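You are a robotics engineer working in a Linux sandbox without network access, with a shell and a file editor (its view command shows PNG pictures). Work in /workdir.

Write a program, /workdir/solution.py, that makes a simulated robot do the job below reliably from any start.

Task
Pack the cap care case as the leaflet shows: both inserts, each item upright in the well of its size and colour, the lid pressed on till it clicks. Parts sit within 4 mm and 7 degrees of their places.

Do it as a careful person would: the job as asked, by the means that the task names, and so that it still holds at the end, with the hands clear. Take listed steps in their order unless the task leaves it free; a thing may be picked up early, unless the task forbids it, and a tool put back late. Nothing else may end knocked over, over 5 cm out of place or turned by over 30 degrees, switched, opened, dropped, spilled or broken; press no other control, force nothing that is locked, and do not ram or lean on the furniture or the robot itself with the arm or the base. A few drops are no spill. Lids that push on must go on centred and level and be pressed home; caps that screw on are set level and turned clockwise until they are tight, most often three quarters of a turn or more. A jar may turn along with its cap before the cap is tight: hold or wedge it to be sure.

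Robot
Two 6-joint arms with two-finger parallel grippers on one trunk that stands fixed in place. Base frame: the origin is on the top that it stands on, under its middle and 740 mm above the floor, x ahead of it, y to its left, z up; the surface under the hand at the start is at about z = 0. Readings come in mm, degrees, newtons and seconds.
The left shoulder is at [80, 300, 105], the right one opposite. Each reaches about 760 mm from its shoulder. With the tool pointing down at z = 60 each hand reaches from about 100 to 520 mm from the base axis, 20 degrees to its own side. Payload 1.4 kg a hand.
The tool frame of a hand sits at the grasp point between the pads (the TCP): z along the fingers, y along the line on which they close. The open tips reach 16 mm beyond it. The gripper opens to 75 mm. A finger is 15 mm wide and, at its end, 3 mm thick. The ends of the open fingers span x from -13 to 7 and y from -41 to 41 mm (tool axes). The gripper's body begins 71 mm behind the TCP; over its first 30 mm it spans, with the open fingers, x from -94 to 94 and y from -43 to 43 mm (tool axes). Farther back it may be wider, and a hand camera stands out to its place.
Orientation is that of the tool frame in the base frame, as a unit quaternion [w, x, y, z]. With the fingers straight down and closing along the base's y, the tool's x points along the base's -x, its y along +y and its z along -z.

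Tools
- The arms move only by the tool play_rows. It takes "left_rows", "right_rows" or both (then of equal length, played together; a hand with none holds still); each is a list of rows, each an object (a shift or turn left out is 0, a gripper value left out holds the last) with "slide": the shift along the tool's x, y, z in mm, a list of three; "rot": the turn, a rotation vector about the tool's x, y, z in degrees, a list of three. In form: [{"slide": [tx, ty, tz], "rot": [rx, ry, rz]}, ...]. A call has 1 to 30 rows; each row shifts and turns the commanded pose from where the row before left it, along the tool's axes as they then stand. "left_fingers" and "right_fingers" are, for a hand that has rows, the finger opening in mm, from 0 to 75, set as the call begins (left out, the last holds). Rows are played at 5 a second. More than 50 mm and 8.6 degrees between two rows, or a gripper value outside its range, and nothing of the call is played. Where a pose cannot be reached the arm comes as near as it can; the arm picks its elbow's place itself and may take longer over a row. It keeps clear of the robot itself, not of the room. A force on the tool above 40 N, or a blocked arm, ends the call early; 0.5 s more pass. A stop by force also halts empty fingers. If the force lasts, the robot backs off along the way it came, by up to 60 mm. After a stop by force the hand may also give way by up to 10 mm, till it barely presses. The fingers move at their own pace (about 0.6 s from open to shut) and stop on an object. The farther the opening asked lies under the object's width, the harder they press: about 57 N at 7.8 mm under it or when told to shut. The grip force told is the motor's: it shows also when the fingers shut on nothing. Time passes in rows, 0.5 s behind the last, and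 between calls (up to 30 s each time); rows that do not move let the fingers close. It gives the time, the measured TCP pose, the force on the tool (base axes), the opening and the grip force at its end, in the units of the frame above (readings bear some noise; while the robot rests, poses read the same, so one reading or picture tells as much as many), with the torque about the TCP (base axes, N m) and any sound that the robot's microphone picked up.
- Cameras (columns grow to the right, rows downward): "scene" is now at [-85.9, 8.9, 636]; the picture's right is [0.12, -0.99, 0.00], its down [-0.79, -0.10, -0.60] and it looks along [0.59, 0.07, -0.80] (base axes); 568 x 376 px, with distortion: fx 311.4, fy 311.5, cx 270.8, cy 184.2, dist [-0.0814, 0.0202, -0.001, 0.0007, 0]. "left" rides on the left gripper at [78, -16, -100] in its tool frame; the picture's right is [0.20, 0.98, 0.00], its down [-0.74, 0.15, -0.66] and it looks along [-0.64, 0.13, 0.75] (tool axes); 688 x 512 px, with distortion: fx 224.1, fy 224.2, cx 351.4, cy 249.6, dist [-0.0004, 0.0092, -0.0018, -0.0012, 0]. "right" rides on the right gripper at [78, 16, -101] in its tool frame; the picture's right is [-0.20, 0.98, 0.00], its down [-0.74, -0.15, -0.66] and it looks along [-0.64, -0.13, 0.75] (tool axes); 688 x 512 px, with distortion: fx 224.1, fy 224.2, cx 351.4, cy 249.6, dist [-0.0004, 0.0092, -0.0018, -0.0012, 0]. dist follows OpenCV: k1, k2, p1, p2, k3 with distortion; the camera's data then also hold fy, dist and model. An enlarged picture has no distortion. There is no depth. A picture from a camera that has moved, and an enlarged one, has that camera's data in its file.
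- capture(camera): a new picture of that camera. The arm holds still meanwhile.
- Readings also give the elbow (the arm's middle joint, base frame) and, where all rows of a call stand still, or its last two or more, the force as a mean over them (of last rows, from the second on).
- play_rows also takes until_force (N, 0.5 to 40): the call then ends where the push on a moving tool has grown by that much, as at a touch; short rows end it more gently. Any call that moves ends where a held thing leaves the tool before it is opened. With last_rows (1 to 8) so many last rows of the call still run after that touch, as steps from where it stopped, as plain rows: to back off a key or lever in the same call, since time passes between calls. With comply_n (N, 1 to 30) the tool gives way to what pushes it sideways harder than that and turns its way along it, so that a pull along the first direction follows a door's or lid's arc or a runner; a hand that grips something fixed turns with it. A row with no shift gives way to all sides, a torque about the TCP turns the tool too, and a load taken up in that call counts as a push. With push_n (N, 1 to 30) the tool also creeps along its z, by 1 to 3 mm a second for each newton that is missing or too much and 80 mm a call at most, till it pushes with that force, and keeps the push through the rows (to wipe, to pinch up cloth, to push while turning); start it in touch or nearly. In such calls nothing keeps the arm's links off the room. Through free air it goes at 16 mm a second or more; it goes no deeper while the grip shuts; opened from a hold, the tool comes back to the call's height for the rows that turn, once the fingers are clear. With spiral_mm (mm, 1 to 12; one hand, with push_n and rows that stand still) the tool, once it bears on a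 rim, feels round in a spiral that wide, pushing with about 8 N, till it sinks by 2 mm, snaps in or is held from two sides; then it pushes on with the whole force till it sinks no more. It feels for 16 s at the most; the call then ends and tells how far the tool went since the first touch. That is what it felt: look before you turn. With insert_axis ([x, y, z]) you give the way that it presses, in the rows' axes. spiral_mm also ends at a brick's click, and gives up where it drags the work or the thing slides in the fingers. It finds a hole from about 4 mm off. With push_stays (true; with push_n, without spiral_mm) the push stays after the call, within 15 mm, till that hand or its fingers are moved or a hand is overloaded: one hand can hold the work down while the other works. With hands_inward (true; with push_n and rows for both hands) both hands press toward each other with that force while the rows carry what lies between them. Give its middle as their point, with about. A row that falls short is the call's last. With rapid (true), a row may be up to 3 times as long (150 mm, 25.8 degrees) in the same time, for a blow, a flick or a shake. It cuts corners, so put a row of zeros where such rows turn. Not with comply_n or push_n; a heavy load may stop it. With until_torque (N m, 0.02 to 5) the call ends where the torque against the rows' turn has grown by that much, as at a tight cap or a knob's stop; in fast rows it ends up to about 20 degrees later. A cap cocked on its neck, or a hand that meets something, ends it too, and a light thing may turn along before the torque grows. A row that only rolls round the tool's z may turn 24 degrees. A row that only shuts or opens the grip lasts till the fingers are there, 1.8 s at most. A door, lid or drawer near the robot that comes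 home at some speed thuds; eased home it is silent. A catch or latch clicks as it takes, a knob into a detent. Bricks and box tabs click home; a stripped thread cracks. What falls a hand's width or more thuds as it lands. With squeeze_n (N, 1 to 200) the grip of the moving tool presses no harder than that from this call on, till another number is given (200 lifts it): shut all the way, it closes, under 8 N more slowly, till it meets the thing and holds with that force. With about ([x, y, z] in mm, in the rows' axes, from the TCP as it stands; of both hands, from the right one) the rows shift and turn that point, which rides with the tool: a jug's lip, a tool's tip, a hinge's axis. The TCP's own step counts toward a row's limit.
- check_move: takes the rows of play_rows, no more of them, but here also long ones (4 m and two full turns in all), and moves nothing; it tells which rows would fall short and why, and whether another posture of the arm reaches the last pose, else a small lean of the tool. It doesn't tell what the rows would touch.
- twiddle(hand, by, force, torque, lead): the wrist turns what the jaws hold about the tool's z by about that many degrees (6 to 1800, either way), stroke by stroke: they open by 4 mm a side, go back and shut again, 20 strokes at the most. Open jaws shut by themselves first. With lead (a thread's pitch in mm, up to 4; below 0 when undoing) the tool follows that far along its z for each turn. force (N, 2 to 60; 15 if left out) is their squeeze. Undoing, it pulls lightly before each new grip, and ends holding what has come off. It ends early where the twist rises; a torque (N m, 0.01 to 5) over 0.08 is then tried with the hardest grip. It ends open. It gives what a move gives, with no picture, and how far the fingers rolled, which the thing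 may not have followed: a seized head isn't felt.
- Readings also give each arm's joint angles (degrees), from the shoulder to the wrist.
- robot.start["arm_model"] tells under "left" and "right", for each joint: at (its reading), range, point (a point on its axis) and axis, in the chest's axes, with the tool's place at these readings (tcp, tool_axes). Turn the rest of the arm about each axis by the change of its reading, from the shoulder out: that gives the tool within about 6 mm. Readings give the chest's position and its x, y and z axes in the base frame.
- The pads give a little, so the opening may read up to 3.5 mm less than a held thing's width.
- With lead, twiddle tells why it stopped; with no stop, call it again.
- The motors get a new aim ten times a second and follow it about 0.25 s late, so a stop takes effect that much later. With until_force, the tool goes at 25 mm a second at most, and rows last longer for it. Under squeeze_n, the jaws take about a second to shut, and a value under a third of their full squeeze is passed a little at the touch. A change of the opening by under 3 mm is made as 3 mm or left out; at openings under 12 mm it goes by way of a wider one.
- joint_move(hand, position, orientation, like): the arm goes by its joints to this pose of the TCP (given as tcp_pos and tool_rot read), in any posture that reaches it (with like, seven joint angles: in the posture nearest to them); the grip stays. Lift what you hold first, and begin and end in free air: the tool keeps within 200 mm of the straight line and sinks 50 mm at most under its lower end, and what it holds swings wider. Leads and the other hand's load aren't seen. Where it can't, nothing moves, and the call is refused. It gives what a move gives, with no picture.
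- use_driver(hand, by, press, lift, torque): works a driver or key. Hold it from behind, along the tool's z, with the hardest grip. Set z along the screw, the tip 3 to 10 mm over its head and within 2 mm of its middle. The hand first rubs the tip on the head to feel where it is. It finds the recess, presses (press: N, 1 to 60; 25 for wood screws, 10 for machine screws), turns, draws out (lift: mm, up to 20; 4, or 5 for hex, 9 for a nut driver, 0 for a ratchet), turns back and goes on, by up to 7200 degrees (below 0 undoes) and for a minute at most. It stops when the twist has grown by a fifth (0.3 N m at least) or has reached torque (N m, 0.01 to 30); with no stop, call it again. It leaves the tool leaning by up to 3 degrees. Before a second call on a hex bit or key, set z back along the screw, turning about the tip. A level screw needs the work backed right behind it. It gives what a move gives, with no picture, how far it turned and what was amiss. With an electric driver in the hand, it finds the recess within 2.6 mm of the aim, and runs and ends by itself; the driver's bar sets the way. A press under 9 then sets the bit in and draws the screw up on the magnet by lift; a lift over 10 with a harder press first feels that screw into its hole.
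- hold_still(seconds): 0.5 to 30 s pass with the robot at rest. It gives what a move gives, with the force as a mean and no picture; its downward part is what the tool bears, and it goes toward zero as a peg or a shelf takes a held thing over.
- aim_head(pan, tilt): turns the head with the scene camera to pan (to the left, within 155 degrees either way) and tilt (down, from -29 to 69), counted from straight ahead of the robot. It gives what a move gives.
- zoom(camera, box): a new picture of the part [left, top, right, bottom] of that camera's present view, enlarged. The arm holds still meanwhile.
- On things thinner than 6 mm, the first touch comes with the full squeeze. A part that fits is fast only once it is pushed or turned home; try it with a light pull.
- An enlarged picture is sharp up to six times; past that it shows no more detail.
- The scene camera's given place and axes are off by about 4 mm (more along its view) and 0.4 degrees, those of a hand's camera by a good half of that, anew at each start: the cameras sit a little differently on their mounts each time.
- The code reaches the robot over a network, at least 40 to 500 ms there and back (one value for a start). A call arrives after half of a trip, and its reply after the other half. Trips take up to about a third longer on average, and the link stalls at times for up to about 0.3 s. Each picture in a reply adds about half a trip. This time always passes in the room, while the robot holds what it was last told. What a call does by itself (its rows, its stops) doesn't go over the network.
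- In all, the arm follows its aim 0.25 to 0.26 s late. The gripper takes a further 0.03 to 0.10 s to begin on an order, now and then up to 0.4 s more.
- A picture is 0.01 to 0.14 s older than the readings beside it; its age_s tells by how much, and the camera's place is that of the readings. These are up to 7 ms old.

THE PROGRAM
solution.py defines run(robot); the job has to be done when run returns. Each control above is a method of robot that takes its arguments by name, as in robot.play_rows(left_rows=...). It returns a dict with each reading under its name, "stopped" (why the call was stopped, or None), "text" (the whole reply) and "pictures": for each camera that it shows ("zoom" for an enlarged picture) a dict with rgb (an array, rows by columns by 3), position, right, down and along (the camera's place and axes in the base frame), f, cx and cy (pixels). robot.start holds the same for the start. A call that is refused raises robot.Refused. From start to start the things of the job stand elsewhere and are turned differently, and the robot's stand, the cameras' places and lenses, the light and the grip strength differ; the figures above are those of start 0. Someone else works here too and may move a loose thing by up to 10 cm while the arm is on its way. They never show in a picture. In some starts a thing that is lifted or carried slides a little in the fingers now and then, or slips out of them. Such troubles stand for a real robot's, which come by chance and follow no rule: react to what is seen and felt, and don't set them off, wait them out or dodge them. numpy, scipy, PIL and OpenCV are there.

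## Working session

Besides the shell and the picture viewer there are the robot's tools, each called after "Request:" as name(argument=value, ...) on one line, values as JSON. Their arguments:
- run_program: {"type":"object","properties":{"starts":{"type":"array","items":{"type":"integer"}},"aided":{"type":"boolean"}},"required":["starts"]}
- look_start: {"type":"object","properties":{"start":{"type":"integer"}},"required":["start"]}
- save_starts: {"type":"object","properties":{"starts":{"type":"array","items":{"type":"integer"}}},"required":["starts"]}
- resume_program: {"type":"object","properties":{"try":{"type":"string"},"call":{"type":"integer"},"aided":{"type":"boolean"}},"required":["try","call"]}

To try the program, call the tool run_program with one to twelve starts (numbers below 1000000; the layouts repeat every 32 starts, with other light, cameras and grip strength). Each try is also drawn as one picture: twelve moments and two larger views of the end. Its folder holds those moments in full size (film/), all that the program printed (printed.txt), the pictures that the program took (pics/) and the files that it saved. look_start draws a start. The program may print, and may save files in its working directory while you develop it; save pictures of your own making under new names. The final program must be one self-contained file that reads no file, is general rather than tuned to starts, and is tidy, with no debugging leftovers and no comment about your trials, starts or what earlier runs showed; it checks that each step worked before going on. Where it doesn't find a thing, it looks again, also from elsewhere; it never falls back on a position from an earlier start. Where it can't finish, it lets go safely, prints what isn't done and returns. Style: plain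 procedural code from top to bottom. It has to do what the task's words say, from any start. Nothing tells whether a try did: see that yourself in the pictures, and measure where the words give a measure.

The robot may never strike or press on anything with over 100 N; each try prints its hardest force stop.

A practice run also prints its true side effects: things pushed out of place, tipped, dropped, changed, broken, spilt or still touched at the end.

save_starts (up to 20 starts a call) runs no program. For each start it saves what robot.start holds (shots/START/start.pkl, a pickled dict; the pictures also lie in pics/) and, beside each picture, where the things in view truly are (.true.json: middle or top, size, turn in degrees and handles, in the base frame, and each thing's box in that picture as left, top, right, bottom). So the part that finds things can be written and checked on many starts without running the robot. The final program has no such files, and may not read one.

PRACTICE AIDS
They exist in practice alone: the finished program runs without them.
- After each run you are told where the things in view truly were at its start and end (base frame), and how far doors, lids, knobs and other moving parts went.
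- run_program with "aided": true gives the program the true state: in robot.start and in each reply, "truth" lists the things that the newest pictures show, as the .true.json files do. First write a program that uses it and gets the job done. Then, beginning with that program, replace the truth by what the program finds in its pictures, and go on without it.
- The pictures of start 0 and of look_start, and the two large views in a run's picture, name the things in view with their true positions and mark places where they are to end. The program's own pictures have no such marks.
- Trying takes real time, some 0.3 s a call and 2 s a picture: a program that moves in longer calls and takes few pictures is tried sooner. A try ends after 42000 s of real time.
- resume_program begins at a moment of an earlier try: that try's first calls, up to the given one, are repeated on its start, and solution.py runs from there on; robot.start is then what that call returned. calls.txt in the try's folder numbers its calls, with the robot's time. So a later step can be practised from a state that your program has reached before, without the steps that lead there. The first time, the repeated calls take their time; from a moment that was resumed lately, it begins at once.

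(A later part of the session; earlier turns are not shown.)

```bash
cd /workdir && cat src/10_base.py src/20_shapes.py src/30_arm.py
```

```text
"""Pack the cap care case: inserts, jars, bottles, rolls and blocks, pens, lid.

Lengths are in mm and angles in degrees; a pose is a 4x4 matrix in the base frame.
"""
import itertools
from types import SimpleNamespace

import cv2
import numpy as np
from scipy.sparse.csgraph import dijkstra
from scipy.spatial import ConvexHull
from scipy.spatial.transform import Rotation

# ---------------------------------------------------------------- poses


def spin(axis, angle):
    """Rotation matrices about axis 0, 1 or 2; the angle may be an array."""
    angle = np.radians(angle)
    i, j = (axis + 1) % 3, (axis + 2) % 3
    rot = np.zeros(np.shape(angle) + (3, 3))
    rot[..., axis, axis] = 1
    rot[..., i, i] = rot[..., j, j] = np.cos(angle)
    rot[..., j, i] = np.sin(angle)
    rot[..., i, j] = -np.sin(angle)
    return rot


def pose(place=(0, 0, 0), rot=np.eye(3)):
    place, rot = np.asarray(place, float), np.asarray(rot, float)
    out = np.zeros(np.broadcast_shapes(place.shape[:-1], rot.shape[:-2]) + (4, 4))
    out[..., :3, :3] = rot
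    out[..., :3, 3] = place
    out[..., 3, 3] = 1
    return out


def standing(x, y, yaw=0.0, z=0.0):
    return pose(np.stack(np.broadcast_arrays(x, y, z), -1), spin(2, yaw))


def inverse(frame):
    rot = np.swapaxes(frame[..., :3, :3], -1, -2)
    return pose(-(rot @ frame[..., :3, 3:])[..., 0], rot)


def carry(frame, points):
    """Points (n by 3) taken through one pose or through each of many."""
    return np.asarray(points, float) @ np.swapaxes(frame[..., :3, :3], -1, -2) + frame[..., None, :3, 3]


def nudge(step):
    """The pose of a shift and a rotation vector (six numbers)."""
    step = np.asarray(step, float)
    rot = Rotation.from_rotvec(step[..., 3:].reshape(-1, 3), degrees=True).as_matrix()
    return pose(step[..., :3], rot.reshape(step.shape[:-1] + (3, 3)))


def step_of(frame):
    return np.concatenate([frame[..., :3, 3], Rotation.from_matrix(frame[..., :3, :3]).as_rotvec(degrees=True)], -1)


def adjoint(frame):
    """Turns a small step in the frame's own axes into the same step in the outer axes."""
    rot = frame[:3, :3]
    out = np.zeros((6, 6))
    out[:3, :3] = out[3:, 3:] = rot
    out[:3, 3:] = np.radians(np.cross(frame[:3, 3], rot.T).T)
    return out


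def lifted(frame, height):
    return pose([0, 0, height]) @ frame


def yaw_of(frame):
    return np.degrees(np.arctan2(frame[..., 1, 0], frame[..., 0, 0]))


def lean_of(frame):
    return np.degrees(np.arccos(np.clip(frame[..., 2, 2], -1, 1)))


def wrap(angle, period=360.0):
    return (angle + period / 2) % period - period / 2


def norm(vector):
    return np.linalg.norm(vector, axis=-1)


def unit(vector):
    return vector / np.maximum(norm(vector), 1e-9)[..., None]


def box_planes(low, high):
    return np.c_[np.vstack([np.eye(3), -np.eye(3)]), np.r_[high, np.negative(low)]]


def moved_planes(frame, planes):
    normals = planes[:, :3] @ frame[:3, :3].T
    return np.c_[normals, planes[:, 3] + normals @ frame[:3, 3]]


# ---------------------------------------------------------------- what the things look like

COLOURS = {
    'wood': (170, 135, 90), 'orange': (225, 115, 48), 'green': (88, 140, 82), 'blue': (75, 108, 170),
    'purple': (130, 80, 150), 'pink': (230, 130, 145), 'yellow': (235, 190, 58), 'teal': (52, 147, 142),
    'black': (52, 50, 48), 'red': (220, 68, 57), 'tan': (210, 170, 112), 'white': (240, 226, 203),
    'cream': (245, 220, 175), 'brown': (128, 85, 54), 'grey': (150, 145, 138), 'slate': (118, 116, 114),
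    'felt': (64, 98, 67), 'navy': (62, 72, 98), 'hole': (40, 23, 11), 'dark': (36, 33, 30), 'rack': (185, 140, 85),
    'steel': (125, 130, 150), 'paper': (185, 165, 140), 'print': (72, 72, 56),
}
SIDE_LIGHT = np.array([0.6, 0.54, 0.48])
UP = np.array([0.0, 0.0, 1.0])
INSERT_TOP, CASE_FLOOR, CASE_TOP, LID_TOP, LID_SEAT, RACK_TOP = 20.0, 6.0, 32.0, 72.0, 18.0, 24.0
BAYS = {'grey insert': -74.5, 'green insert': 74.5}
RIM = 4.2

# name: insert, x and y of the well, half sizes (a radius where the second is 0), colour, form
ITEMS = {
    'balm jar': ('grey insert', 42.1, 61.1, 19, 0, 'purple', 'jar'),
    'paste jar': ('grey insert', 42.1, 0, 19, 0, 'pink', 'jar'),
    'wax jar': ('grey insert', 42.1, -61.1, 19, 0, 'yellow', 'jar'),
    'proofer bottle': ('grey insert', -42.1, 61.1, 15, 0, 'orange', 'bottle'),
    'rinse bottle': ('grey insert', -42.1, 0, 15, 0, 'green', 'bottle'),
    'wash bottle': ('grey insert', -42.1, -61.1, 15, 0, 'blue', 'bottle'),
    'lint refill': ('green insert', 51.5, 61.1, 17, 0, 'white', 'roll'),
    'stain soap': ('green insert', 51.5, 0, 11, 23, 'cream', 'block'),
    'felt brush': ('green insert', 51.5, -61.1, 11, 23, 'brown', 'brush'),
    'sweatband tape': ('green insert', 0.3, 61.1, 20, 0, 'tan', 'roll'),
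    'suede eraser': ('green insert', 0.3, -61.1, 9, 18, 'grey', 'block'),
    'teal fabric pen': ('green insert', -50.5, 68.5, 7, 0, 'teal', 'pen'),
    'purple fabric pen': ('green insert', -50.5, 22.8, 7, 0, 'purple', 'pen'),
    'black fabric pen': ('green insert', -50.5, -22.8, 7, 0, 'black', 'pen'),
    'red fabric pen': ('green insert', -50.5, -68.5, 7, 0, 'red', 'pen'),
}
D = dict(jar_h=44, bot_h=77.5, cap_r=10.3, cap_z=63, cap_rho=1.5, sh_z=57.7, sh_rho=5, lab0=23, lab1=49, bot_r=15.1,
         jar_r=19, jar_rho=2.5, jar_w0=5.1, jar_w1=27, jar_w2=30.6, pen_r=6.9, pen_z=46.2, pen_rho=2,
         hole=10, roll_rho=1.4, block_rho=1.5, br_z=21.3, br_rho=6, br_in=1,
         lip_a=148.6, lip_b=93.75, in_a=147.4, in_b=92.6, base_a=153.8, base_b=98.6, base_z=18.5, div=1.3, div_z=16.2,
         rack_a=90, rack_b=20, rack_z=24, ins_z=20,
         ins_a=72, ins_b=92, ins_sx=0, ins_sy=0, g_in=1, g_out=5.2)


def contour(a, b, spacing, inset=0.0):
    """Points and outward normals round a circle (b = 0) or a rectangle, short of its corners by inset."""
    if b == 0:
        turn = np.linspace(0, 2 * np.pi, max(16, round(2 * np.pi * round(a) / spacing)), endpoint=False)
        normals = np.stack([np.cos(turn), np.sin(turn), 0 * turn], -1)
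        return a * normals, normals
    points, normals = [], []
    for side, (out, half) in enumerate([(a, b), (b, a)] * 2):
        count = max(2, round(2 * round(half) / spacing))
        along = ((np.arange(count) + 0.5) / count * 2 - 1) * (half - inset)
        rot = spin(2, 90 * side)
        points.append(np.stack([out + 0 * along, along, 0 * along], -1) @ rot.T)
        normals.append(np.tile(rot[:, 0], (count, 1)))
    return np.vstack(points), np.vstack(normals)


def tone(colour, light=1.0):
    return np.log(np.array(COLOURS[colour], float) * light + 20)


def add_edge(shape, points, face, other, across=None, radius=0.0, colours=None, weight=1.0):
    """An edge between two faces, or a change of colour on one face in the direction across."""
    face, other = np.broadcast_to(face, points.shape), np.broadcast_to(other, points.shape)
    across = unit(face + other) if across is None else np.broadcast_to(across, points.shape)
    along = unit(np.cross(face, across))
    contrast = unit(tone(colours[1]) - tone(colours[0])) if colours else np.zeros(3)
    rest = np.tile([*contrast, radius, weight], (len(points), 1))
    shape['edges'].append(np.hstack([points, along, across, face, other, rest]))


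def add_spots(shape, points, normals, colour):
    normals = np.broadcast_to(normals, points.shape)
    shape['spots'].append(np.hstack([points, normals, tone(colour, np.where(normals[:, 2:] > 0.5, 1.0, SIDE_LIGHT))]))


def add_solid(shape, a, b, low, high, x=0.0, y=0.0):
    """An upright prism as the planes that bound it: a normal and an offset each."""
    sides = 16 if b == 0 else 4
    normals = np.vstack([spin(2, np.arange(sides) * 360 / sides)[:, :, 0], UP, -UP])
    reach = [a] * sides if b == 0 else [a, b, a, b]
    shape['solids'].append(np.c_[normals, normals @ [x, y, 0] + [*reach, high, -low]])


def add_part(shape, a, b, low, high, radius, spacing, foot=True, crease=0.3):
    """A cylinder or box with rounded edges; its foot is left out where it stands on another part."""
    add_solid(shape, a, b, low, high)
    points, normals = contour(a - radius, b and b - radius, spacing, 1.0)
    add_edge(shape, points + (high - radius) * UP, UP, normals, radius=radius, weight=crease)
    if foot:
        add_edge(shape, points + (low + radius) * UP, -UP, normals, radius=radius, weight=crease)
    heights = np.linspace(low + radius + 1, high - radius - 1, max(2, round((high - low) / spacing)))
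    if b == 0:
        shape['flanks'].append((a, heights))
    for sx, sy in itertools.product((-1, 1), (-1, 1)) if b else ():
        corner = np.array([sx * (a - radius), sy * (b - radius), 0])
        add_edge(shape, corner + heights[:, None] * UP, [sx, 0, 0], [0, sy, 0], radius=radius, weight=crease)


def add_band(shape, a, b, heights, colour):
    points, normals = contour(a, b, 9, 3)
    for height in heights:
        add_spots(shape, points + height * UP, normals, colour)


def add_stripe(shape, radius, height, below, above):
    points, normals = contour(radius, 0, 2.5)
    add_edge(shape, points + height * UP, normals, normals, UP, colours=(below, above))


def add_top(shape, a, b, height, colour, spacing=5):
    add_spots(shape, contour(a, b, spacing)[0] + height * UP, UP, colour)


def new_shape(a, b, height, period, patch):
    """period: the turn after which it looks the same; patch: height, half sizes and colour of its top."""
    return dict(a=a, b=b, height=height, period=period, patch=patch, edges=[], flanks=[], spots=[], solids=[], clear=0,
                shrink=1.2, middle=height / 2 * UP, extent=norm([a, b, height / 2]))


def item_shape(a, b, colour, form):
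    height = {'jar': D['jar_h'], 'bottle': D['bot_h'], 'pen': 80, 'roll': 60 if colour == 'white' else 42}.get(form, 44)
    shape = new_shape(a, b, height, 180 if b else 0, (height, a, b, colour))
    if form == 'jar':
        add_part(shape, D['jar_r'], 0, 0, height, D['jar_rho'], 2.5)
        add_top(shape, 13, 0, height, colour)
        add_band(shape, a, 0, (10, 36), colour)
        for level, colours in ((D['jar_w0'], ('white', colour)), (D['jar_w1'], (colour, 'white')), (D['jar_w2'], ('white', colour))):
            add_stripe(shape, a, level, *colours)
    elif form == 'bottle':
        shape['patch'] = (height, 11, 0, colour)
        add_part(shape, D['bot_r'], 0, 0, D['sh_z'], D['sh_rho'], 2.5, foot=False, crease=0)
        points, normals = contour(a - 1.5, 0, 2.5)
        add_edge(shape, points + 1.5 * UP, -UP, normals, radius=1.5, weight=0)
        add_part(shape, D['cap_r'], 0, D['cap_z'], height, D['cap_rho'], 2.5, foot=False)
        add_top(shape, 6, 0, height, colour)
        add_band(shape, 11, 0, (69,), colour)
        add_band(shape, a, 0, (12, 51), colour)
        add_band(shape, a, 0, (25, 43), 'white')
        add_stripe(shape, a, D['lab0'], colour, 'white')
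        add_stripe(shape, a, D['lab1'], 'white', colour)
    elif form == 'pen':
        add_part(shape, D['pen_r'], 0, 0, height, D['pen_rho'], 2.0, crease=0)
        add_top(shape, 2, 0, height, colour)
        add_band(shape, a, 0, (56, 70), colour)
        add_band(shape, a, 0, (12, 30, 40), 'white')
        add_stripe(shape, a, D['pen_z'], 'white', colour)
    elif form == 'roll':
        shape['patch'] = (height, 9, 0, 'hole')
        add_part(shape, a, 0, 0, height, D['roll_rho'], 2.5)
        points, normals = contour(D['hole'], 0, 2.0)
        add_edge(shape, points + height * UP, UP, UP, normals, colours=('hole', colour))
        add_top(shape, 5, 0, height, 'hole')
        add_top(shape, a / 2 + 5.5, 0, height, colour, 4)
        add_band(shape, a, 0, (15, height - 12), colour)
    elif form == 'block':
        add_part(shape, a, b, 0, height, D['block_rho'], 2.5, crease=0.5)
        add_top(shape, a / 2, b - 5, height, colour)
        add_band(shape, a, b, (12, 38), colour)
    else:
        shape['shrink'] = 2.0
        add_part(shape, a, b, D['br_z'], height, D['br_rho'], 2.5, foot=False, crease=0)
        add_part(shape, a - D['br_in'], b - D['br_in'], 0, D['br_z'], 2.0, 4.0, crease=0)
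        add_top(shape, a / 2, b - 6, height, colour)
        add_band(shape, a, b, (33,), colour)
        add_band(shape, a - 1, b - 1, (10,), 'dark')
    return shape


def insert_shape(name, body):
    top = D['ins_z']
    shape = new_shape(72, 92, 42, 360, (top, 72, 92, body))
    add_part(shape, D['ins_a'], D['ins_b'], 0, top, 0.0, 9.0)
    add_solid(shape, 6, 16, top, 42)
    for insert, x, y, a, b, colour, _ in ITEMS.values():
        if insert != name:
            continue
        x, y = x * (1 + D['ins_sx'] / 50), y * (1 + D['ins_sy'] / 60)
        for grow, colours in ((D['g_in'], ('dark', colour)), (D['g_out'], (colour, body))):
            points, normals = contour(a + grow, b and b + grow, 4.0, 1.0)
            inside = np.abs(points[:, 0] + x) < 71
            add_edge(shape, points[inside] + [x, y, top], UP, UP, normals[inside], colours=colours)
        points = contour(a + 1 + RIM / 2, b and b + 1 + RIM / 2, 10)[0]
        add_spots(shape, points + [x, y, top], UP, colour)
    for x, y in itertools.product((-20, -68), range(-80, 81, 16)):
        add_spots(shape, np.array([[x + 3.0 * (x > -30 and body == 'slate') - 12 * (x > -30 and body == 'felt'), y, top]]), UP, body)
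    return shape


def case_shape():
    """A base with a ledge for the lid, a tapering lip with a bright top, and a rib between the bays."""
    shape = new_shape(154, 99, CASE_TOP, 180, (CASE_TOP / 2, 154, 99, 'navy'))
    shape['shrink'] = 0.9
    lip_a, lip_b, in_a, in_b, base_z = (D[k] for k in ('lip_a', 'lip_b', 'in_a', 'in_b', 'base_z'))
    for sign in (-1, 1):
        add_solid(shape, 1.5, 95.7, 0, CASE_TOP, x=sign * 149)
        add_solid(shape, 150.5, 1.5, 0, CASE_TOP, y=sign * 94.2)
        add_solid(shape, 3.25, 99, 0, base_z, x=sign * 150.75)
        add_solid(shape, 154, 3.15, 0, base_z, y=sign * 95.85)
    add_solid(shape, D['div'], in_b, 0, D['div_z'])
    points, normals = contour(D['base_a'], D['base_b'], 7, 8)
    add_edge(shape, points, -UP, normals, weight=0)
    add_edge(shape, points + base_z * UP, UP, normals, weight=0.3)
    points, normals = contour(lip_a, lip_b, 6, 5)
    taper = unit(normals + 0.65 * UP)
    add_edge(shape, points - 0.45 * normals + CASE_TOP * UP, UP, UP, normals, colours=('navy', 'steel'), weight=0.7)
    add_edge(shape, points + 0.45 * normals + CASE_TOP * UP, taper, taper, normals, colours=('steel', 'navy'), weight=0.7)
    add_edge(shape, points + 0.45 * normals + CASE_TOP * UP, UP, taper, weight=0)
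    add_edge(shape, points + 1.9 * normals + (CASE_TOP - 2.3) * UP, taper, normals, weight=0)
    points, normals = contour(in_a, in_b, 9, 6)
    add_edge(shape, points + CASE_FLOOR * UP, UP, UP, normals, weight=0.3)
    points, normals = contour(D['div'], 90, 7)
    sides = normals[:, 0] ** 2 > 0.5
    add_edge(shape, points[sides] + D['div_z'] * UP, UP, normals[sides], weight=0)
    for x in (-120, -75, -30, 30, 75, 120):
        add_spots(shape, np.array([[x, y, CASE_FLOOR] for y in (-70, -25, 25, 70)], float), UP, 'navy')
    return shape


def lid_shape():
    """A clear box that tapers toward its top, with a handle."""
    shape = new_shape(154, 99, 94, 180, (94, 45, 12, 'navy'))
    shape['clear'], shape['shrink'] = 1, 1.6
    add_part(shape, 152.5, 97.4, 0, 71, 0.0, 6.0, foot=False, crease=0.15)
    points, normals = contour(154, 99, 6, 5)
    add_edge(shape, points, -UP, normals, weight=0)
    add_part(shape, 45, 12, LID_TOP, 94, 4.5, 2.5, crease=0)
    add_top(shape, 34, 4, 94, 'navy')
    add_band(shape, 45, 12, (86,), 'navy')
    return shape


def rack_shape():
    shape = new_shape(90, 20, RACK_TOP, 180, None)
    add_part(shape, D['rack_a'], D['rack_b'], 0, D['rack_z'], 0.0, 5.0, crease=1.0)
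    add_top(shape, 85, 15, RACK_TOP, 'rack', 15)
    return shape


def leaflet_shape():
    """A board that leans back; its own origin lies under the dark picture at its lower right."""
    board = pose([-23.5, 100, 0], spin(1, -60))
    shape = new_shape(130, 310, 257, 360, (40, 22, 52, 'print'))
    face = board[:3, 2]
    shape['solids'].append(moved_planes(board, box_planes((-3, -210, -12), (297, 210, 0))))
    points, normals = contour(148.5, 210, 12, 4)
    low = points[:, 0] < 0
    add_edge(shape, carry(board, points[low] + [148.5, 0, 0]), face, face, normals[low] @ board[:3, :3].T, weight=0.5)
    points, normals = contour(34.2, 53.5, 5, 2)
    add_edge(shape, carry(board, points + [46.3, -101, 0]), face, face, normals @ board[:3, :3].T, colours=('print', 'paper'))
    for x, y in itertools.product((25, 47, 69), (-140, -115, -85, -60)):
        add_spots(shape, carry(board, [[x, y, 0]]), UP, 'print')
    for x, y in itertools.product((20, 45, 70), (-185, -25, 25, 180)):
        add_spots(shape, carry(board, [[x, y, 0]]), UP, 'paper')
    return shape


def make_shapes():
    shapes = {name: item_shape(*row[3:]) for name, row in ITEMS.items()}
    shapes.update({'grey insert': insert_shape('grey insert', 'slate'), 'green insert': insert_shape('green insert', 'felt'),
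                   'care case': case_shape(), 'case lid': lid_shape(), 'pen rack': rack_shape(), 'leaflet': leaflet_shape()})
    for shape in shapes.values():
        shape['edges'], shape['spots'] = np.vstack(shape['edges']), np.vstack(shape['spots'])
    return shapes


SHAPES = make_shapes()


# ---------------------------------------------------------------- the arms

HANDS = {'left': -1, 'right': 1}
LOW = np.array([-148.0, -88, 2, -88, 2, -118])
HIGH = np.array([173.0, 118, 175, 88, 178, 118])
WRIST_TO_TCP = np.array([44.0, 0.0, 166.3])
DOWN = np.diag([-1.0, 1.0, -1.0])
UPPER_ARM, FOREARM, FOREARM_CRANK = 264.0, np.hypot(245, 60), np.arctan2(60, 245)


def arm_base(hand):
    return np.array([60.0, -300.0 * HANDS[hand], 105.0])


def links(hand, joints):
    """The poses of the five links and of the tool, for one set of joint angles or for many."""
    side, q = HANDS[hand], np.moveaxis(np.asarray(joints, float), -1, 0)
    turret = pose(arm_base(hand), spin(2, side * q[0]))
    upper = turret @ pose([20, 0, 0], spin(1, q[1]))
    fore = upper @ pose([0, 0, UPPER_ARM], spin(1, q[2] - 90))
    wrist = fore @ pose([245, 0, 60], spin(1, q[3] - 90))
    neck = wrist @ pose([0, 0, -74], DOWN @ spin(0, side * (q[4] - 90)))
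    return turret, upper, fore, wrist, neck, neck @ pose(rot=spin(2, side * q[5])) @ pose(WRIST_TO_TCP)


def tool_of(hand, joints):
    return links(hand, joints)[-1]


def joints_of(hand, tool):
    """The joint angles for tool poses; out of reach, the elbow's angle falls under its limit."""
    side, rot = HANDS[hand], tool[..., :3, :3]
    centre = tool[..., :3, 3] - rot @ WRIST_TO_TCP - arm_base(hand)
    swing = np.degrees(np.arctan2(centre[..., 1], centre[..., 0]))
    rot = spin(2, -swing) @ rot
    lean = np.degrees(np.arcsin(np.clip(-rot[..., 1, 2], -1, 1)))
    pitch = np.degrees(np.arctan2(-rot[..., 0, 2], -rot[..., 2, 2]))
    rest = np.swapaxes(spin(1, pitch) @ DOWN @ spin(0, lean), -1, -2) @ rot
    out = norm(centre[..., :2]) - 20 + 74 * np.sin(np.radians(pitch))
    up = centre[..., 2] + 74 * np.cos(np.radians(pitch))
    cosine = (out ** 2 + up ** 2 - UPPER_ARM ** 2 - FOREARM ** 2) / (2 * UPPER_ARM * FOREARM)
    bend = np.arccos(np.clip(cosine, -1, 1))
    shoulder = np.degrees(np.arctan2(out, up) - np.arctan2(FOREARM * np.sin(bend), UPPER_ARM + FOREARM * np.cos(bend)))
    elbow = np.degrees(bend + FOREARM_CRANK)
    return np.stack([side * swing, shoulder, np.where(cosine > 1, -100 * cosine, elbow),
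                     wrap(pitch + 180 - shoulder - elbow), 90 + side * lean, side * yaw_of(rest)], -1)


def slack(joints):
    """How many degrees the joints stay short of their limits and the elbow short of straight."""
    return np.minimum(joints - np.maximum(LOW, [-148, -88, 24, -88, 12, -118]), np.minimum(HIGH, [173, 118, 175, 88, 168, 118]) - joints).min(-1)


def grip_turn(yaw, tilt):
    """The tool's axes: fingers down and closing across yaw, then tilted toward yaw about the line they close on."""
    return spin(2, yaw) @ spin(1, -np.asarray(tilt, float)) @ DOWN


def tool_read(reply, hand):
    w, x, y, z = reply[hand + '_tool_rot']
    return pose(reply[hand + '_tcp_pos'], Rotation.from_quat([x, y, z, w]).as_matrix())


def joint_line(hand, start, goal, length=40.0, angle=7.0):
    """Joint angles from start to goal, in steps that move the tool by that length and angle at most."""
    tools = tool_of(hand, np.linspace(start, goal, 25))
    steps = step_of(inverse(tools[:-1]) @ tools[1:])
    count = 24 * max(norm(steps[:, :3]).max() / length, norm(steps[:, 3:]).max() / angle)
    return np.linspace(start, goal, int(count) + 2)[1:]


def gravity(hand, joints):
    """The torque (N m) that the arm's own weight puts on joints 2 to 5."""
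    turret, upper, fore, wrist, neck, tool = links(hand, joints)
    pivots = [frame[..., :3, 3] for frame in (upper, fore, wrist, neck)]
    centres = [(a + b) / 2 for a, b in zip(pivots, pivots[1:])] + [carry(tool, [[-38, 0, -90]])[..., 0, :]]
    axes = [turret[..., :3, 1]] * 3 + [HANDS[hand] * neck[..., :3, 0]]
    torques = []
    for j in range(4):
        lever = sum(mass * (centre - pivots[j]) for mass, centre in zip((1.4, 1.0, 0.8, 0.6)[j:], centres[j:]))
        torques.append(0.00981 * (lever[..., 0] * axes[j][..., 1] - lever[..., 1] * axes[j][..., 0]))
    return np.stack(torques, -1)


def ball_row(start, end, radius, count):
    return np.c_[np.linspace(start, end, count), np.full(count, radius)]


# The finger from tip to root: z in the tool's axes, x of its back edge, thickness. Its front edge is at x = 7.
FINGER = np.array([[16, -9, 3], [6, -13, 4], [-4, -19, 6], [-12, -25, 7.5], [-20, -32, 9], [-30, -42, 12],
                   [-40, -52, 16], [-50, -68, 21], [-60, -95, 26], [-72, -95, 30]], float)
FINGER_POINTS = np.array([(x, y, z) for z, back, thick in FINGER for y in (0, thick)
                          for x in np.linspace(back, 7, int((7 - back) / (9 if z > -35 else 14)) + 2)])
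FINGER_PLANES = np.unique(ConvexHull(FINGER_POINTS).equations.round(4), axis=0) * [1, 1, 1, -1]
PALM_BALLS = np.vstack([ball_row((-85, y, -85), (-4, y, -85), 15, 6) for y in (-36, -12, 12, 36)]
                       + [ball_row((-44, 0, -166), (-44, 0, -115), 34, 3)])
LINK_BALLS = [np.zeros((0, 4)), ball_row((0, 0, 120), (0, 0, 264), 42, 5), ball_row((30, 0, 50), (245, 0, 60), 40, 7),
              ball_row((0, 0, -35), (0, 0, -74), 42, 2), np.zeros((0, 4))]
LINK_BOXES = [(0, box_planes((-34, -34, -105), (34, 34, -35))), (0, box_planes((-20, -42, -40), (50, 42, 30))),
              (1, box_planes((-22, -28, 0), (22, 28, 240))), (2, box_planes((-40, -40, -32), (32, 40, 60))),
              (2, box_planes((0, -25, 38), (275, 25, 85))), (3, box_planes((-35, -35, -105), (35, 35, 0))),
              (4, box_planes((-30, -30, 0), (30, 30, 70)))]
TURRETS = [box_planes(arm_base(hand) - (55, 55, 105), arm_base(hand) + 55) for hand in HANDS]
STAND = [box_planes((-45, -45, 0), (45, 45, 60)), box_planes((-120, -25, 0), (10, 25, 200)),
         box_planes((22, 198, -5), (98, 402, 8)), box_planes((22, -402, -5), (98, -198, 8))]


def hand_balls(hand, opening):
    """The gripper and its camera as balls (x, y, z, radius) in the tool's axes."""
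    finger = np.c_[FINGER_POINTS + [0, opening / 2, 0], np.zeros(len(FINGER_POINTS))]
    lens = (84, 16 * HANDS[hand], -107)
    return np.vstack([finger, finger * [1, -1, 1, 1], PALM_BALLS, [[*lens, 21]], ball_row((-10, 0, -150), lens, 9, 7)])


def hand_solids(opening):
    """The fingers and the palm as solids in the tool's axes."""
    finger = FINGER_PLANES + np.outer(FINGER_PLANES[:, 1], [0, 0, 0, opening / 2])
    half = max(50, opening / 2 + 30)
    return [finger, finger * [1, -1, 1, 1], box_planes((-100, -half, -101), (11, half, -70))]
```

```bash
cd /workdir && cat src/40_vision.py src/45_belief.py | head -c 29500
```

```text
# ---------------------------------------------------------------- matching a thing to a picture


def pixels(view, points):
    """Where points, given in the camera's axes, appear in the picture."""
    depth = np.maximum(points[..., 2], 1.0)
    x, y = np.clip(points[..., 0] / depth, -2.5, 2.5), np.clip(points[..., 1] / depth, -2.5, 2.5)
    if 'dist' in view:
        k1, k2, p1, p2 = view['dist'][:4]
        r2 = x * x + y * y
        swell = 1 + k1 * r2 + k2 * r2 * r2
        x, y = x * swell + 2 * p1 * x * y + p2 * (r2 + 2 * x * x), y * swell + p1 * (r2 + 2 * y * y) + 2 * p2 * x * y
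    return np.stack([view['cx'] + view['f'] * x, view['cy'] + view.get('fy', view['f']) * y], -1)


def probe(image, places):
    """The image's values at places between its pixels."""
    count = places.size // 2
    flat = np.zeros((count // 256 + 1, 256, 2), np.float32)
    flat.reshape(-1, 2)[:count] = places.reshape(-1, 2)
    values = cv2.remap(image, flat, None, cv2.INTER_LINEAR).reshape((-1,) + image.shape[2:])
    return values[:count].reshape(places.shape[:-1] + image.shape[2:])


def blurred(view, blur):
    """The picture's tones (log of the colour, balanced on the table's wood), smoothed by so many pixels."""
    if blur not in view['tones']:
        view['tones'][blur] = np.log(cv2.GaussianBlur(view['image'], (0, 0), blur) + 20)
    return view['tones'][blur]


def hidden(points, eye, solids, shrink=0.4):
    """Whether the line of sight to each point passes through one of the solids."""
    out = np.zeros(len(points), bool)
    for planes in solids:
        start = points @ planes[:, :3].T - planes[:, 3] + shrink
        slope = (eye - points) @ planes[:, :3].T
        cross = -start / np.where(np.abs(slope) < 1e-9, 1e-9, slope)
        enter = np.where(slope <= -1e-9, cross, 0).max(1, initial=0)
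        leave = np.where(slope > -1e-9, cross, 1).min(1, initial=1)
        out |= enter < leave
    return out


def features(view, shape, seen, blockers):
    """The edge points and colour spots of a shape that show when its pose in the camera's axes is seen."""
    back = inverse(seen)
    eye, table = back[:3, 3], shape['edges']
    core, along, across, face, other, contrast = (table[:, i:i + 3] for i in range(0, 18, 3))
    sight = unit(eye - core)
    first, second = (face * sight).sum(1), (other * sight).sum(1)
    outline = (first > 0) != (second > 0)
    sideways = unit(np.cross(along, sight))
    sideways *= np.sign((sideways * across).sum(1))[:, None]
    across = np.where(outline[:, None], sideways, across)
    flat = (face * other).sum(1) > 0.9
    weight = np.where(outline, 1.0, table[:, 19]) * (np.maximum(first, second) > np.where(flat, 0.25, 0.0))
    rows = [np.c_[core + across * table[:, 18:19], along, across, contrast, weight, outline]]
    for radius, heights in shape['flanks']:
        swing = np.degrees(np.arccos(min(1.0, radius / max(norm(eye[:2]), 1e-6))))
        for sign in (-1, 1):
            normal = spin(2, sign * swing) @ unit(eye * [1, 1, 0])
            rest = np.tile([*UP, *normal, 0, 0, 0, 1, 1], (len(heights), 1))
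            rows.append(np.c_[radius * normal + heights[:, None] * UP, rest])
    edges = np.vstack(rows)
    edges = np.c_[edges, np.arange(len(edges))][edges[:, 12] > 0]
    spots = shape['spots']
    spots = spots[(unit(eye - spots[:, :3]) * spots[:, 3:6]).sum(1) > 0.3]
    solids = [moved_planes(back, planes) for planes in blockers]
    found, total = [], 0
    for table in (edges, spots):
        table = table[~hidden(table[:, :3], eye, shape['solids'][shape['clear']:], shape['shrink'])]
        total = total or max(len(table), 1)
        points = carry(seen, table[:, :3])
        free = (probe(view['free'], pixels(view, points)) > 0.99) & (points[:, 2] > 20)
        found.append(table[free & ~hidden(table[:, :3], eye, solids, -0.5)])
    edges, spots = found
    places = pixels(view, carry(seen, edges[:, :3]))
    run = pixels(view, carry(seen, edges[:, :3] + 0.1 * edges[:, 3:6])) - places
    normals = unit(run[:, ::-1] * [1, -1])
    away = pixels(view, carry(seen, edges[:, :3] + 0.1 * edges[:, 6:9])) - places
    normals *= np.sign((normals * away).sum(1))[:, None]
    return dict(points=edges[:, :3], across=edges[:, 6:9], contrast=edges[:, 9:12], weight=edges[:, 12],
                outline=edges[:, 13], index=edges[:, 14].astype(int), places=places, normals=normals, spots=spots, share=len(edges) / total)


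def likeness(tones, wanted, side=False):
    """From 0 to 1: how well tones fit the wanted ones, allowing for shade and gloss."""
    gap = tones - wanted
    light = gap.mean(-1)
    gap = gap - light[..., None]
    hue = wanted - wanted.mean(-1, keepdims=True)
    strength = norm(hue)
    fade = (gap * unit(hue)).sum(-1)
    off = np.maximum((gap * gap).sum(-1) - fade ** 2, 0)
    miss = (off / (0.085 + 0.1 * strength) ** 2 + (fade / (0.11 + 0.28 * strength)) ** 2
            + (light / (0.4 + 0.12 * side)) ** 2)
    return np.exp(-0.5 * miss)


def strength_of(change, contrast):
    """How strongly a change of tone looks like the edge: along its contrast where that is known."""
    return np.where(norm(contrast) > 0, (change * contrast).sum(-1), norm(change))


def match(view, marks, poses, blur):
    """A smooth score for each of many poses."""
    tones = blurred(view, blur)
    pick = slice(None, None, 1 + len(marks['points']) // 160)
    places = pixels(view, carry(poses, marks['points'][pick]))
    step = 1.2 * blur * marks['normals'][pick]
    change = strength_of(probe(tones, places + step) - probe(tones, places - step), marks['contrast'][pick])
    weight = marks['weight'][pick] * (probe(view['free'], places) > 0.99)
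    score = (change / (np.abs(change) + 0.15) * weight).sum(1) / marks['weight'][pick].sum()
    return score + 0.5 * colour_fit(view, marks, poses, blur)


def colour_fit(view, marks, poses, blur):
    spots = marks['spots'][::1 + len(marks['spots']) // 80]
    if not len(spots):
        return 0.5
    tones = probe(blurred(view, min(blur, 1.4)), pixels(view, carry(poses, spots[:, :3])))
    return (likeness(tones, spots[:, 6:], spots[:, 5] < 0.5).sum(-1) + 0.5) / (len(spots) + 1)


def find_edges(view, marks, reach):
    """For each edge point: how far along its normal the picture's edge lies, and how sure that is."""
    offsets = np.arange(-reach - 1.0, reach + 1.01, 0.5)
    line = marks['places'][:, None] + offsets[:, None] * marks['normals'][:, None]
    side = marks['normals'][:, None, ::-1] * [1, -1]
    profile = sum(probe(view['smooth'], line + k * side) for k in (-1, 0, 1)) / 3
    change = (profile[:, 2:] - profile[:, :-2]) / (profile.mean(1, keepdims=True) + 20)
    strength = strength_of(change, marks['contrast'][:, None])
    offsets = offsets[1:-1]
    peak = (strength[:, 1:-1] >= strength[:, :-2]) & (strength[:, 1:-1] > strength[:, 2:])
    best = np.argmax(strength[:, 1:-1] * peak * np.exp(-(offsets[1:-1] / reach) ** 2), 1) + 1
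    rows = np.arange(len(best))
    before, top, after = strength[rows, best - 1], strength[rows, best], strength[rows, best + 1]
    good = peak[rows, best - 1] & (top > 0.012)
    shift = offsets[best] + good * 0.25 * (before - after) / np.minimum(before - 2 * top + after, -1e-9)
    return shift, good * top ** 2 / (top ** 2 + 0.035 ** 2)


def slopes(view, marks, seen):
    """How each edge point moves along its normal with a step of the pose, or as the outline swells."""
    shifted = np.concatenate([carry(seen @ nudge(0.01 * np.eye(6)), marks['points']),
                              carry(seen, marks['points'] + 0.01 * marks['across'] * marks['outline'][:, None])[None]])
    return ((pixels(view, shifted) - marks['places']) * marks['normals']).sum(-1).T / 0.01


def locate(view, name, guess, spread, blockers=()):
    """Fit a thing's pose in the camera's axes, from a guess whose steps have the covariance spread.

    Gives the pose, the information matrix of the picture alone and a quality from 0 to 1, or None.
    """
    shape, seen = SHAPES[name], guess
    marks = features(view, shape, seen, blockers)
    if len(marks['points']) < 12:
        return None
    root = np.linalg.cholesky(spread + 1e-8 * np.eye(6))
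    doubt = np.percentile(norm(slopes(view, marks, seen)[:, :6] @ root), 80)
    random = np.random.default_rng(0)
    steps, width = np.zeros((1, 6)), 1.2
    while doubt * width > 1.0:
        count = 900 if len(steps) == 1 and doubt > 5 else 240
        steps = np.vstack([steps, steps[np.arange(count) % len(steps)] + width * random.normal(size=(count, 6))])
        blur = 2.8 if doubt * width > 8 else 1.4 if doubt * width > 2.5 else 0.8
        score = match(view, marks, guess @ nudge(steps @ root.T), blur) - 0.002 * (steps ** 2).sum(1)
        steps, width = steps[np.argsort(-score)[:5]], width * 0.45
        seen = guess @ nudge(root @ steps[0])
    prior = np.zeros((7, 7))
    prior[:6, :6] = np.linalg.inv(spread + 1e-8 * np.eye(6))
    prior[6, 6] = 1 / (0.08 + 0.2 * seen[2, 3] / view['f']) ** 2
    for reach in (4.0, 3.0, 2.0, 2.0):
        marks = features(view, shape, seen, blockers)
        if len(marks['points']) < 12:
            return None
        shift, sure = find_edges(view, marks, reach)
        slope = slopes(view, marks, seen)
        so_far, step = np.append(step_of(inverse(guess) @ seen), 0), np.zeros(7)
        for tight in (reach, reach / 2, reach / 2.5, reach / 2.5):
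            miss = shift - slope @ step
            weight = sure * marks['weight'] / (1 + (miss / tight) ** 2) ** 2
            weight = weight / (0.4 ** 2 * (1 + weight.sum() / 40))
            information = slope.T @ (slope * weight[:, None])
            step = np.linalg.solve(information + prior, slope.T @ (weight * shift) - prior @ so_far)
        evidence, start = slope.T @ (weight * shift), seen
        seen = seen @ nudge(step[:6])
    swell = information[:6, 6] / (information[6, 6] + prior[6, 6])
    met = sure * np.exp(-0.5 * (miss / (0.7 + 0.15 * view['f'] / seen[2, 3])) ** 2)
    spans = [np.linalg.det(marks['normals'].T @ (marks['normals'] * (marks['weight'] * part)[:, None])) for part in (met, 1)]
    support = np.sqrt(max(spans[0], 0) / (spans[1] + 1))
    colour = float(colour_fit(view, marks, seen, 0.8))
    return dict(seen=seen, start=start, information=information[:6, :6] - np.outer(swell, information[6, :6]),
                evidence=evidence[:6] - swell * evidence[6], support=support, colour=colour, share=marks['share'],
                quality=support * colour ** 0.5, grade=support * colour ** (0.2 * (name != 'care case')), marks=marks, miss=miss, shift=shift, weight=weight, slope=slope)


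# ---------------------------------------------------------------- where everything is
#
# One Kalman filter holds the errors of the cameras' seats, of the arms' readings and of each thing's pose.
# An arm has: offsets of six joints, sag of four, the seat of its base, play at the tool, the seat of its camera.

PLAY = np.array([0.9, 0.9, 0.7, 0.18, 0.18, 0.18])
ARM_DOUBT = np.r_[1.5, 2, 2, 2.5, 2.5, 2.5, 0.15, 0.15, 0.5, 0.5, 4, 4, 3, 0.3, 0.3, 0.5, PLAY, 1.5, 1.5, 2, 0.2, 0.2, 0.2]
SCENE_DOUBT = np.array([3, 3, 5, 0.35, 0.35, 0.35])
HEAD, HEAD_CAMERA = np.array([-160.0, 0.0, 694.0]), pose([91, 0, 25], [[0, 0, 1], [-1, 0, 0], [0, -1, 0]])
SIZES = {'scene': 6, 'left': 28, 'right': 28, **{name: 6 for name in SHAPES}}
SLOTS = {name: slice(end - SIZES[name], end) for name, end in zip(SIZES, itertools.accumulate(SIZES.values()))}
STATES = sum(SIZES.values())


def picture_pose(picture):
    axes = np.array([picture['right'], picture['down'], picture['along']], float).T
    return pose(picture['position'], Rotation.from_matrix(axes).as_matrix())


def new_job(robot):
    """All that the program keeps: readings, commands, and what it believes about the table."""
    start = robot.start
    doubt = np.r_[SCENE_DOUBT, ARM_DOUBT, ARM_DOUBT, np.zeros(6 * len(SHAPES))]
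    job = SimpleNamespace(robot=robot, reply=start, errors=np.zeros(STATES), cov=np.diag(doubt ** 2), frames={}, parents={},
                          lenses=start['pictures'], aims={}, joints={}, mounts={}, gains={}, openings={}, walls=[], packed=[], mishaps=[], last_seen={})
    for hand in HANDS:
        job.aims[hand] = tool_read(start, hand)
        job.joints[hand] = joints_of(hand, job.aims[hand])
        job.mounts[hand] = inverse(job.aims[hand]) @ picture_pose(start['pictures'][hand])
        job.openings[hand] = start[hand + '_opening']
    return job


def base_seat(hand, errors):
    return pose(arm_base(hand)) @ nudge(errors[..., 10:16]) @ pose(-arm_base(hand))


def true_links(job, hand, joints, errors=None):
    """Where the links and the tool truly are when the joints read so."""
    errors = job.errors[SLOTS[hand]] if errors is None else errors
    bent = joints + errors[..., :6]
    bent[..., 1:5] += errors[..., 6:10] * gravity(hand, joints)
    seat = base_seat(hand, errors)
    frames = [seat @ frame for frame in links(hand, bent)]
    return frames[:-1] + [frames[-1] @ nudge(errors[..., 16:22])]


def true_tool(job, hand):
    return true_links(job, hand, job.joints[hand])[-1]


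def joints_for(job, hand, tools):
    """What the joints have to read for the tool truly to stand at these poses."""
    errors = job.errors[SLOTS[hand]]
    bent = joints_of(hand, inverse(base_seat(hand, errors)) @ tools @ inverse(nudge(errors[16:22])))
    joints = bent - errors[:6]
    joints[..., 1:5] -= errors[6:10] * gravity(hand, joints)
    return joints


def whereabouts(job, name):
    """The pose of a thing or of a hand's camera, and how it steps in its own axes with each error."""
    if name is None:
        return np.eye(4), np.zeros((6, STATES))
    errors = job.errors[SLOTS[name]]
    if name in HANDS:
        trials = errors + 0.01 * np.eye(29, 28, -1)
        frames = true_links(job, name, job.joints[name], trials)[-1] @ job.mounts[name] @ nudge(trials[:, 22:])
        slope = np.zeros((6, STATES))
        slope[:, SLOTS[name]] = step_of(inverse(frames[0]) @ frames[1:]).T / 0.01
        return frames[0], slope
    parent, slope = whereabouts(job, job.parents[name])
    frame = job.frames[name] @ nudge(errors)
    slope = adjoint(inverse(frame)) @ slope
    slope[:, SLOTS[name]] += np.eye(6)
    return parent @ frame, slope


def where(job, name):
    if name is None:
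        return np.eye(4)
    if name in HANDS:
        return true_tool(job, name) @ job.mounts[name] @ nudge(job.errors[SLOTS[name]][22:])
    return where(job, job.parents[name]) @ job.frames[name] @ nudge(job.errors[SLOTS[name]])


def camera_of(job, view):
    if view['camera'] in HANDS:
        return whereabouts(job, view['camera'])
    slope = np.zeros((6, STATES))
    slope[:, SLOTS['scene']] = np.eye(6)
    return view['pose'] @ nudge(job.errors[SLOTS['scene']]), slope


def sighting(job, view, name):
    """A thing's expected pose in the camera's axes, and how that steps with each error."""
    (camera, camera_slope), (frame, slope) = camera_of(job, view), whereabouts(job, name)
    seen = inverse(camera) @ frame
    return seen, slope - adjoint(inverse(seen)) @ camera_slope


def doubt_of(frame, shift, turn, height=0.15, lean=0.05):
    """The covariance, in a thing's own axes, of shifts and turns on the table and of small ones off it."""
    both = np.kron(np.eye(2), frame[:3, :3])
    return both.T @ np.diag([shift, shift, height, lean, lean, turn]) ** 2 @ both


def believe(job, name, frame, spread, parent=None):
    """Start afresh on a thing: its pose in the base frame, how doubtful that is, and what it rides on."""
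    slot = SLOTS[name]
    job.frames[name], job.parents[name] = inverse(where(job, parent)) @ frame, parent
    job.errors[slot] = job.cov[slot, :] = job.cov[:, slot] = 0
    job.cov[slot, slot] = spread


def hand_over(job, name, parent):
    """Let a thing ride on another parent from now on; all that is known of it stays."""
    (frame, slope), (base, base_slope) = whereabouts(job, name), whereabouts(job, parent)
    local, change = inverse(base) @ frame, np.eye(STATES)
    change[SLOTS[name]] = slope - adjoint(inverse(local)) @ base_slope
    job.cov = change @ job.cov @ change.T
    job.frames[name], job.parents[name], job.errors[SLOTS[name]] = local, parent, 0


def loosen(job, name, spread):
    job.cov[SLOTS[name], SLOTS[name]] += spread


def insist(job, slope, miss, doubt):
    """Take into the filter that some measures, which step so with the errors, are greater by so much."""
    gain = job.cov @ slope.T @ np.linalg.inv(slope @ job.cov @ slope.T + np.diag(np.square(doubt)))
    job.errors = job.errors + gain @ miss
    job.cov = job.cov - gain @ slope @ job.cov


def turn_round(job, name):
    """Give a thing's own axes half a turn; all that is known of it stays."""
    slot, half = SLOTS[name], standing(0, 0, 180)
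    signs = np.ones(STATES)
    signs[slot] = (-1, -1, 1, -1, -1, 1)
    job.frames[name] = job.frames[name] @ half
    job.errors, job.cov = job.errors * signs, job.cov * np.outer(signs, signs)


def note_joints(job, hand, tool):
    """Take a new reading; the farther the arm went, the less of its play is still known."""
    joints = joints_of(hand, tool)
    keep = np.exp(-np.abs(joints - job.joints[hand]).sum() / 6)
    play = np.arange(STATES)[SLOTS[hand]][16:22]
    job.joints[hand] = joints
    job.errors[play] *= keep
    job.cov[play, :] *= keep
    job.cov[:, play] *= keep
    job.cov[play, play] += (1 - keep ** 2) * PLAY ** 2


def arm_solids(job, hand, lens=True):
    frames = true_links(job, hand, job.joints[hand])
    parts = hand_solids(job.openings[hand]) + lens * [box_planes((64, -34, -126), (102, 34, -88))]
    return [moved_planes(frames[link], box) for link, box in LINK_BOXES] + [moved_planes(frames[-1], part) for part in parts]


def blockers_of(job, view, name, seen):
    """The solids, in the camera's axes, that may hide a part of a thing seen so."""
    back = inverse(camera_of(job, view)[0])
    if 'robot' not in view:
        view['robot'] = [moved_planes(back, planes) for planes in view['arms']]
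    solids = list(view['robot'])
    middle = carry(seen, [SHAPES[name]['middle']])[0]
    for other in job.frames:
        if other == name or other == 'case lid':
            continue
        frame, shape = back @ where(job, other), SHAPES[other]
        centre = carry(frame, [shape['middle']])[0]
        nearest = middle * np.clip(centre @ middle / (middle @ middle), 0, 1)
        if norm(centre - nearest) < shape['extent'] + SHAPES[name]['extent']:
            solids += [moved_planes(frame, planes) for planes in shape['solids']]
    return solids


def measure(job, view, name, loose=0.0):
    """Fit a thing to a picture near where it is expected; loose is the covariance of a chance displacement."""
    guess, slope = sighting(job, view, name)
    spread = slope @ job.cov @ slope.T + loose + np.diag([0.3, 0.3, 0.3, 0.1, 0.1, 0.1]) ** 2
    return locate(view, name, guess, spread, blockers_of(job, view, name, guess))


def learn(job, view, name, fit, loose=0.0):
    """Take a fit into the filter. Where it contradicts the filter, the thing is taken to have been displaced."""
    turn = np.degrees(0.15 / SHAPES[name]['extent'])
    floor = np.linalg.inv(np.eye(6) + fit['information'] @ np.diag([0.12, 0.12, 0.12, turn, turn, turn]) ** 2)
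    information, evidence = floor @ fit['information'], floor @ fit['evidence']
    guess, slope = sighting(job, view, name)
    gap = step_of(inverse(guess) @ fit['seen'])
    surprise = gap @ np.linalg.solve(np.eye(6) + information @ slope @ job.cov @ slope.T, information @ gap)
    if surprise > 22:
        loosen(job, name, loose)
    before = job.errors.copy()
    for _ in range(2):
        guess, slope = sighting(job, view, name)
        gain = job.cov @ slope.T @ np.linalg.inv(np.eye(6) + information @ slope @ job.cov @ slope.T)
        miss = step_of(inverse(guess) @ fit['start']) + slope @ (job.errors - before)
        job.errors = before + gain @ (evidence + information @ miss)
    job.cov -= gain @ information @ slope @ job.cov
    job.cov = (job.cov + job.cov.T) / 2
    return surprise


def table_grid(step, centre=None, radius=None):
    """Points on the table within the robot's reach, or round a centre."""
    low, high = ((-50, -900), (740, 900)) if centre is None else (centre[:2] - radius, centre[:2] + radius)
    x, y = np.meshgrid(np.arange(low[0], high[0], step), np.arange(low[1], high[1], step), indexing='ij')
    return np.stack([x, y, 0 * x], -1)


def solids_of(job, names):
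    return [moved_planes(where(job, name), planes) for name in names for planes in SHAPES[name]['solids']]


def shown(job, view, points):
    """Where points of the base frame appear in a view, and whether they lie within it."""
    local = carry(inverse(camera_of(job, view)[0]), points)
    places = pixels(view, local)
    return places, (probe(view['free'], places) > 0.99) & (local[..., 2] > 20)


def bare_points(job, view, points):
    """Which of these points of the table a view shows with nothing known in the way, and where."""
    places, inside = shown(job, view, points)
    solids = view['arms'] + job.walls + solids_of(job, job.frames)
    if 'care case' in job.frames:
        solids.append(moved_planes(where(job, 'care case'), box_planes((-153, -98, 0), (153, 98, 18))))
    inside[inside] = ~hidden(points[inside] + UP, camera_of(job, view)[0][:3, 3], solids, -4)
    return places, inside


def wood_gains(job, view):
    """The factors, pixel by pixel, that bring the table's wood to its standard colour; the last ones where none shows."""
    points = table_grid(11).reshape(-1, 3)
    points = points[(points[:, 0] > 0) & (np.abs(points[:, 1]) < 830)]
    places, bare = bare_points(job, view, points)
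    tones = np.log(probe(view['rgb'], places[bare]) + 5.0)
    warmth = tones[:, 0] - tones[:, 2]
    wood = (warmth > 0.25) & (warmth < 1.2) & (np.abs(tones[:, 0] - tones[:, 1] - 0.38 * warmth) < 0.15)
    if wood.sum() < 40:
        return job.gains.get(view['camera'], 1.0)
    wood &= np.abs(warmth - np.percentile(warmth[wood], 70)) < 0.15
    usual = np.median(tones[wood], 0)
    job.gains[view['camera']] = np.array(COLOURS['wood']) / (np.exp(usual) - 5)
    rows, columns = view['rgb'].shape[:2]
    cells = np.stack(np.meshgrid(np.linspace(0, columns, 16), np.linspace(0, rows, 12)), -1)
    reach = 55 * view['f'] / norm(points[bare][wood] - view['pose'][:3, 3])
    weights = np.exp(-0.5 * (norm(cells[:, :, None] - places[bare][wood]) / reach) ** 2)
    shade = weights @ np.clip((tones[wood] - usual).mean(1), -0.7, 0.4) / (weights.sum(-1) + 1)
    return job.gains[view['camera']] * cv2.resize(np.exp(-0.8 * shade), (columns, rows))[..., None]


def view_of(job, camera, picture):
    """A picture made ready for matching."""
    view = {key: picture[key] for key in ('f', 'fy', 'cx', 'cy', 'dist', 'rgb') if key in picture}
    view.update(camera=camera, pose=picture_pose(picture), tones={})
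    if camera in HANDS:
        note_joints(job, camera, view['pose'] @ inverse(job.mounts[camera]))
    view['free'] = np.pad(np.ones(np.subtract(picture['rgb'].shape[:2], 6), np.float32), 3)
    view['arms'] = arm_solids(job, 'left', camera != 'left') + arm_solids(job, 'right', camera != 'right') + STAND
    view['image'] = (picture['rgb'] * wood_gains(job, view)).astype(np.float32)
    view['smooth'] = cv2.GaussianBlur(view['image'], (0, 0), 0.7)
    return view


def look_all(job, camera):
    return view_of(job, camera, job.robot.capture(camera=camera)['pictures'][camera])


def enlarge(job, camera, place, power):
    """A view of the camera's picture round a place in it, enlarged so many times."""
    size = np.array(job.lenses[camera]['rgb'].shape[1::-1], float)
    half = size / 2 / np.clip(power, 1.02, 6)
    middle = np.clip(place, half, size - half)
    reply = job.robot.zoom(camera=camera, box=[*(middle - half).tolist(), *(middle + half).tolist()])
    return view_of(job, camera, reply['pictures']['zoom'])


def look(job, camera, point, radius):
    """A view that shows so many mm round a point; the head turns to it."""
    lens = job.lenses[camera]
    if camera in HANDS:
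        frame = where(job, camera)
    else:
        toward = point - HEAD
        pan = np.degrees(np.arctan2(toward[1], toward[0]))
        tilt = min(68.0, np.degrees(np.arctan2(-toward[2], norm(toward[:2]))) + 2)
        job.robot.aim_head(pan=float(pan), tilt=float(tilt))
        frame = pose(HEAD, spin(2, pan) @ spin(1, tilt)) @ HEAD_CAMERA
    local = carry(inverse(frame), [point])[0]
    return enlarge(job, camera, pixels(lens, local), len(lens['rgb']) / 2 * local[2] / (lens['f'] * radius))
```

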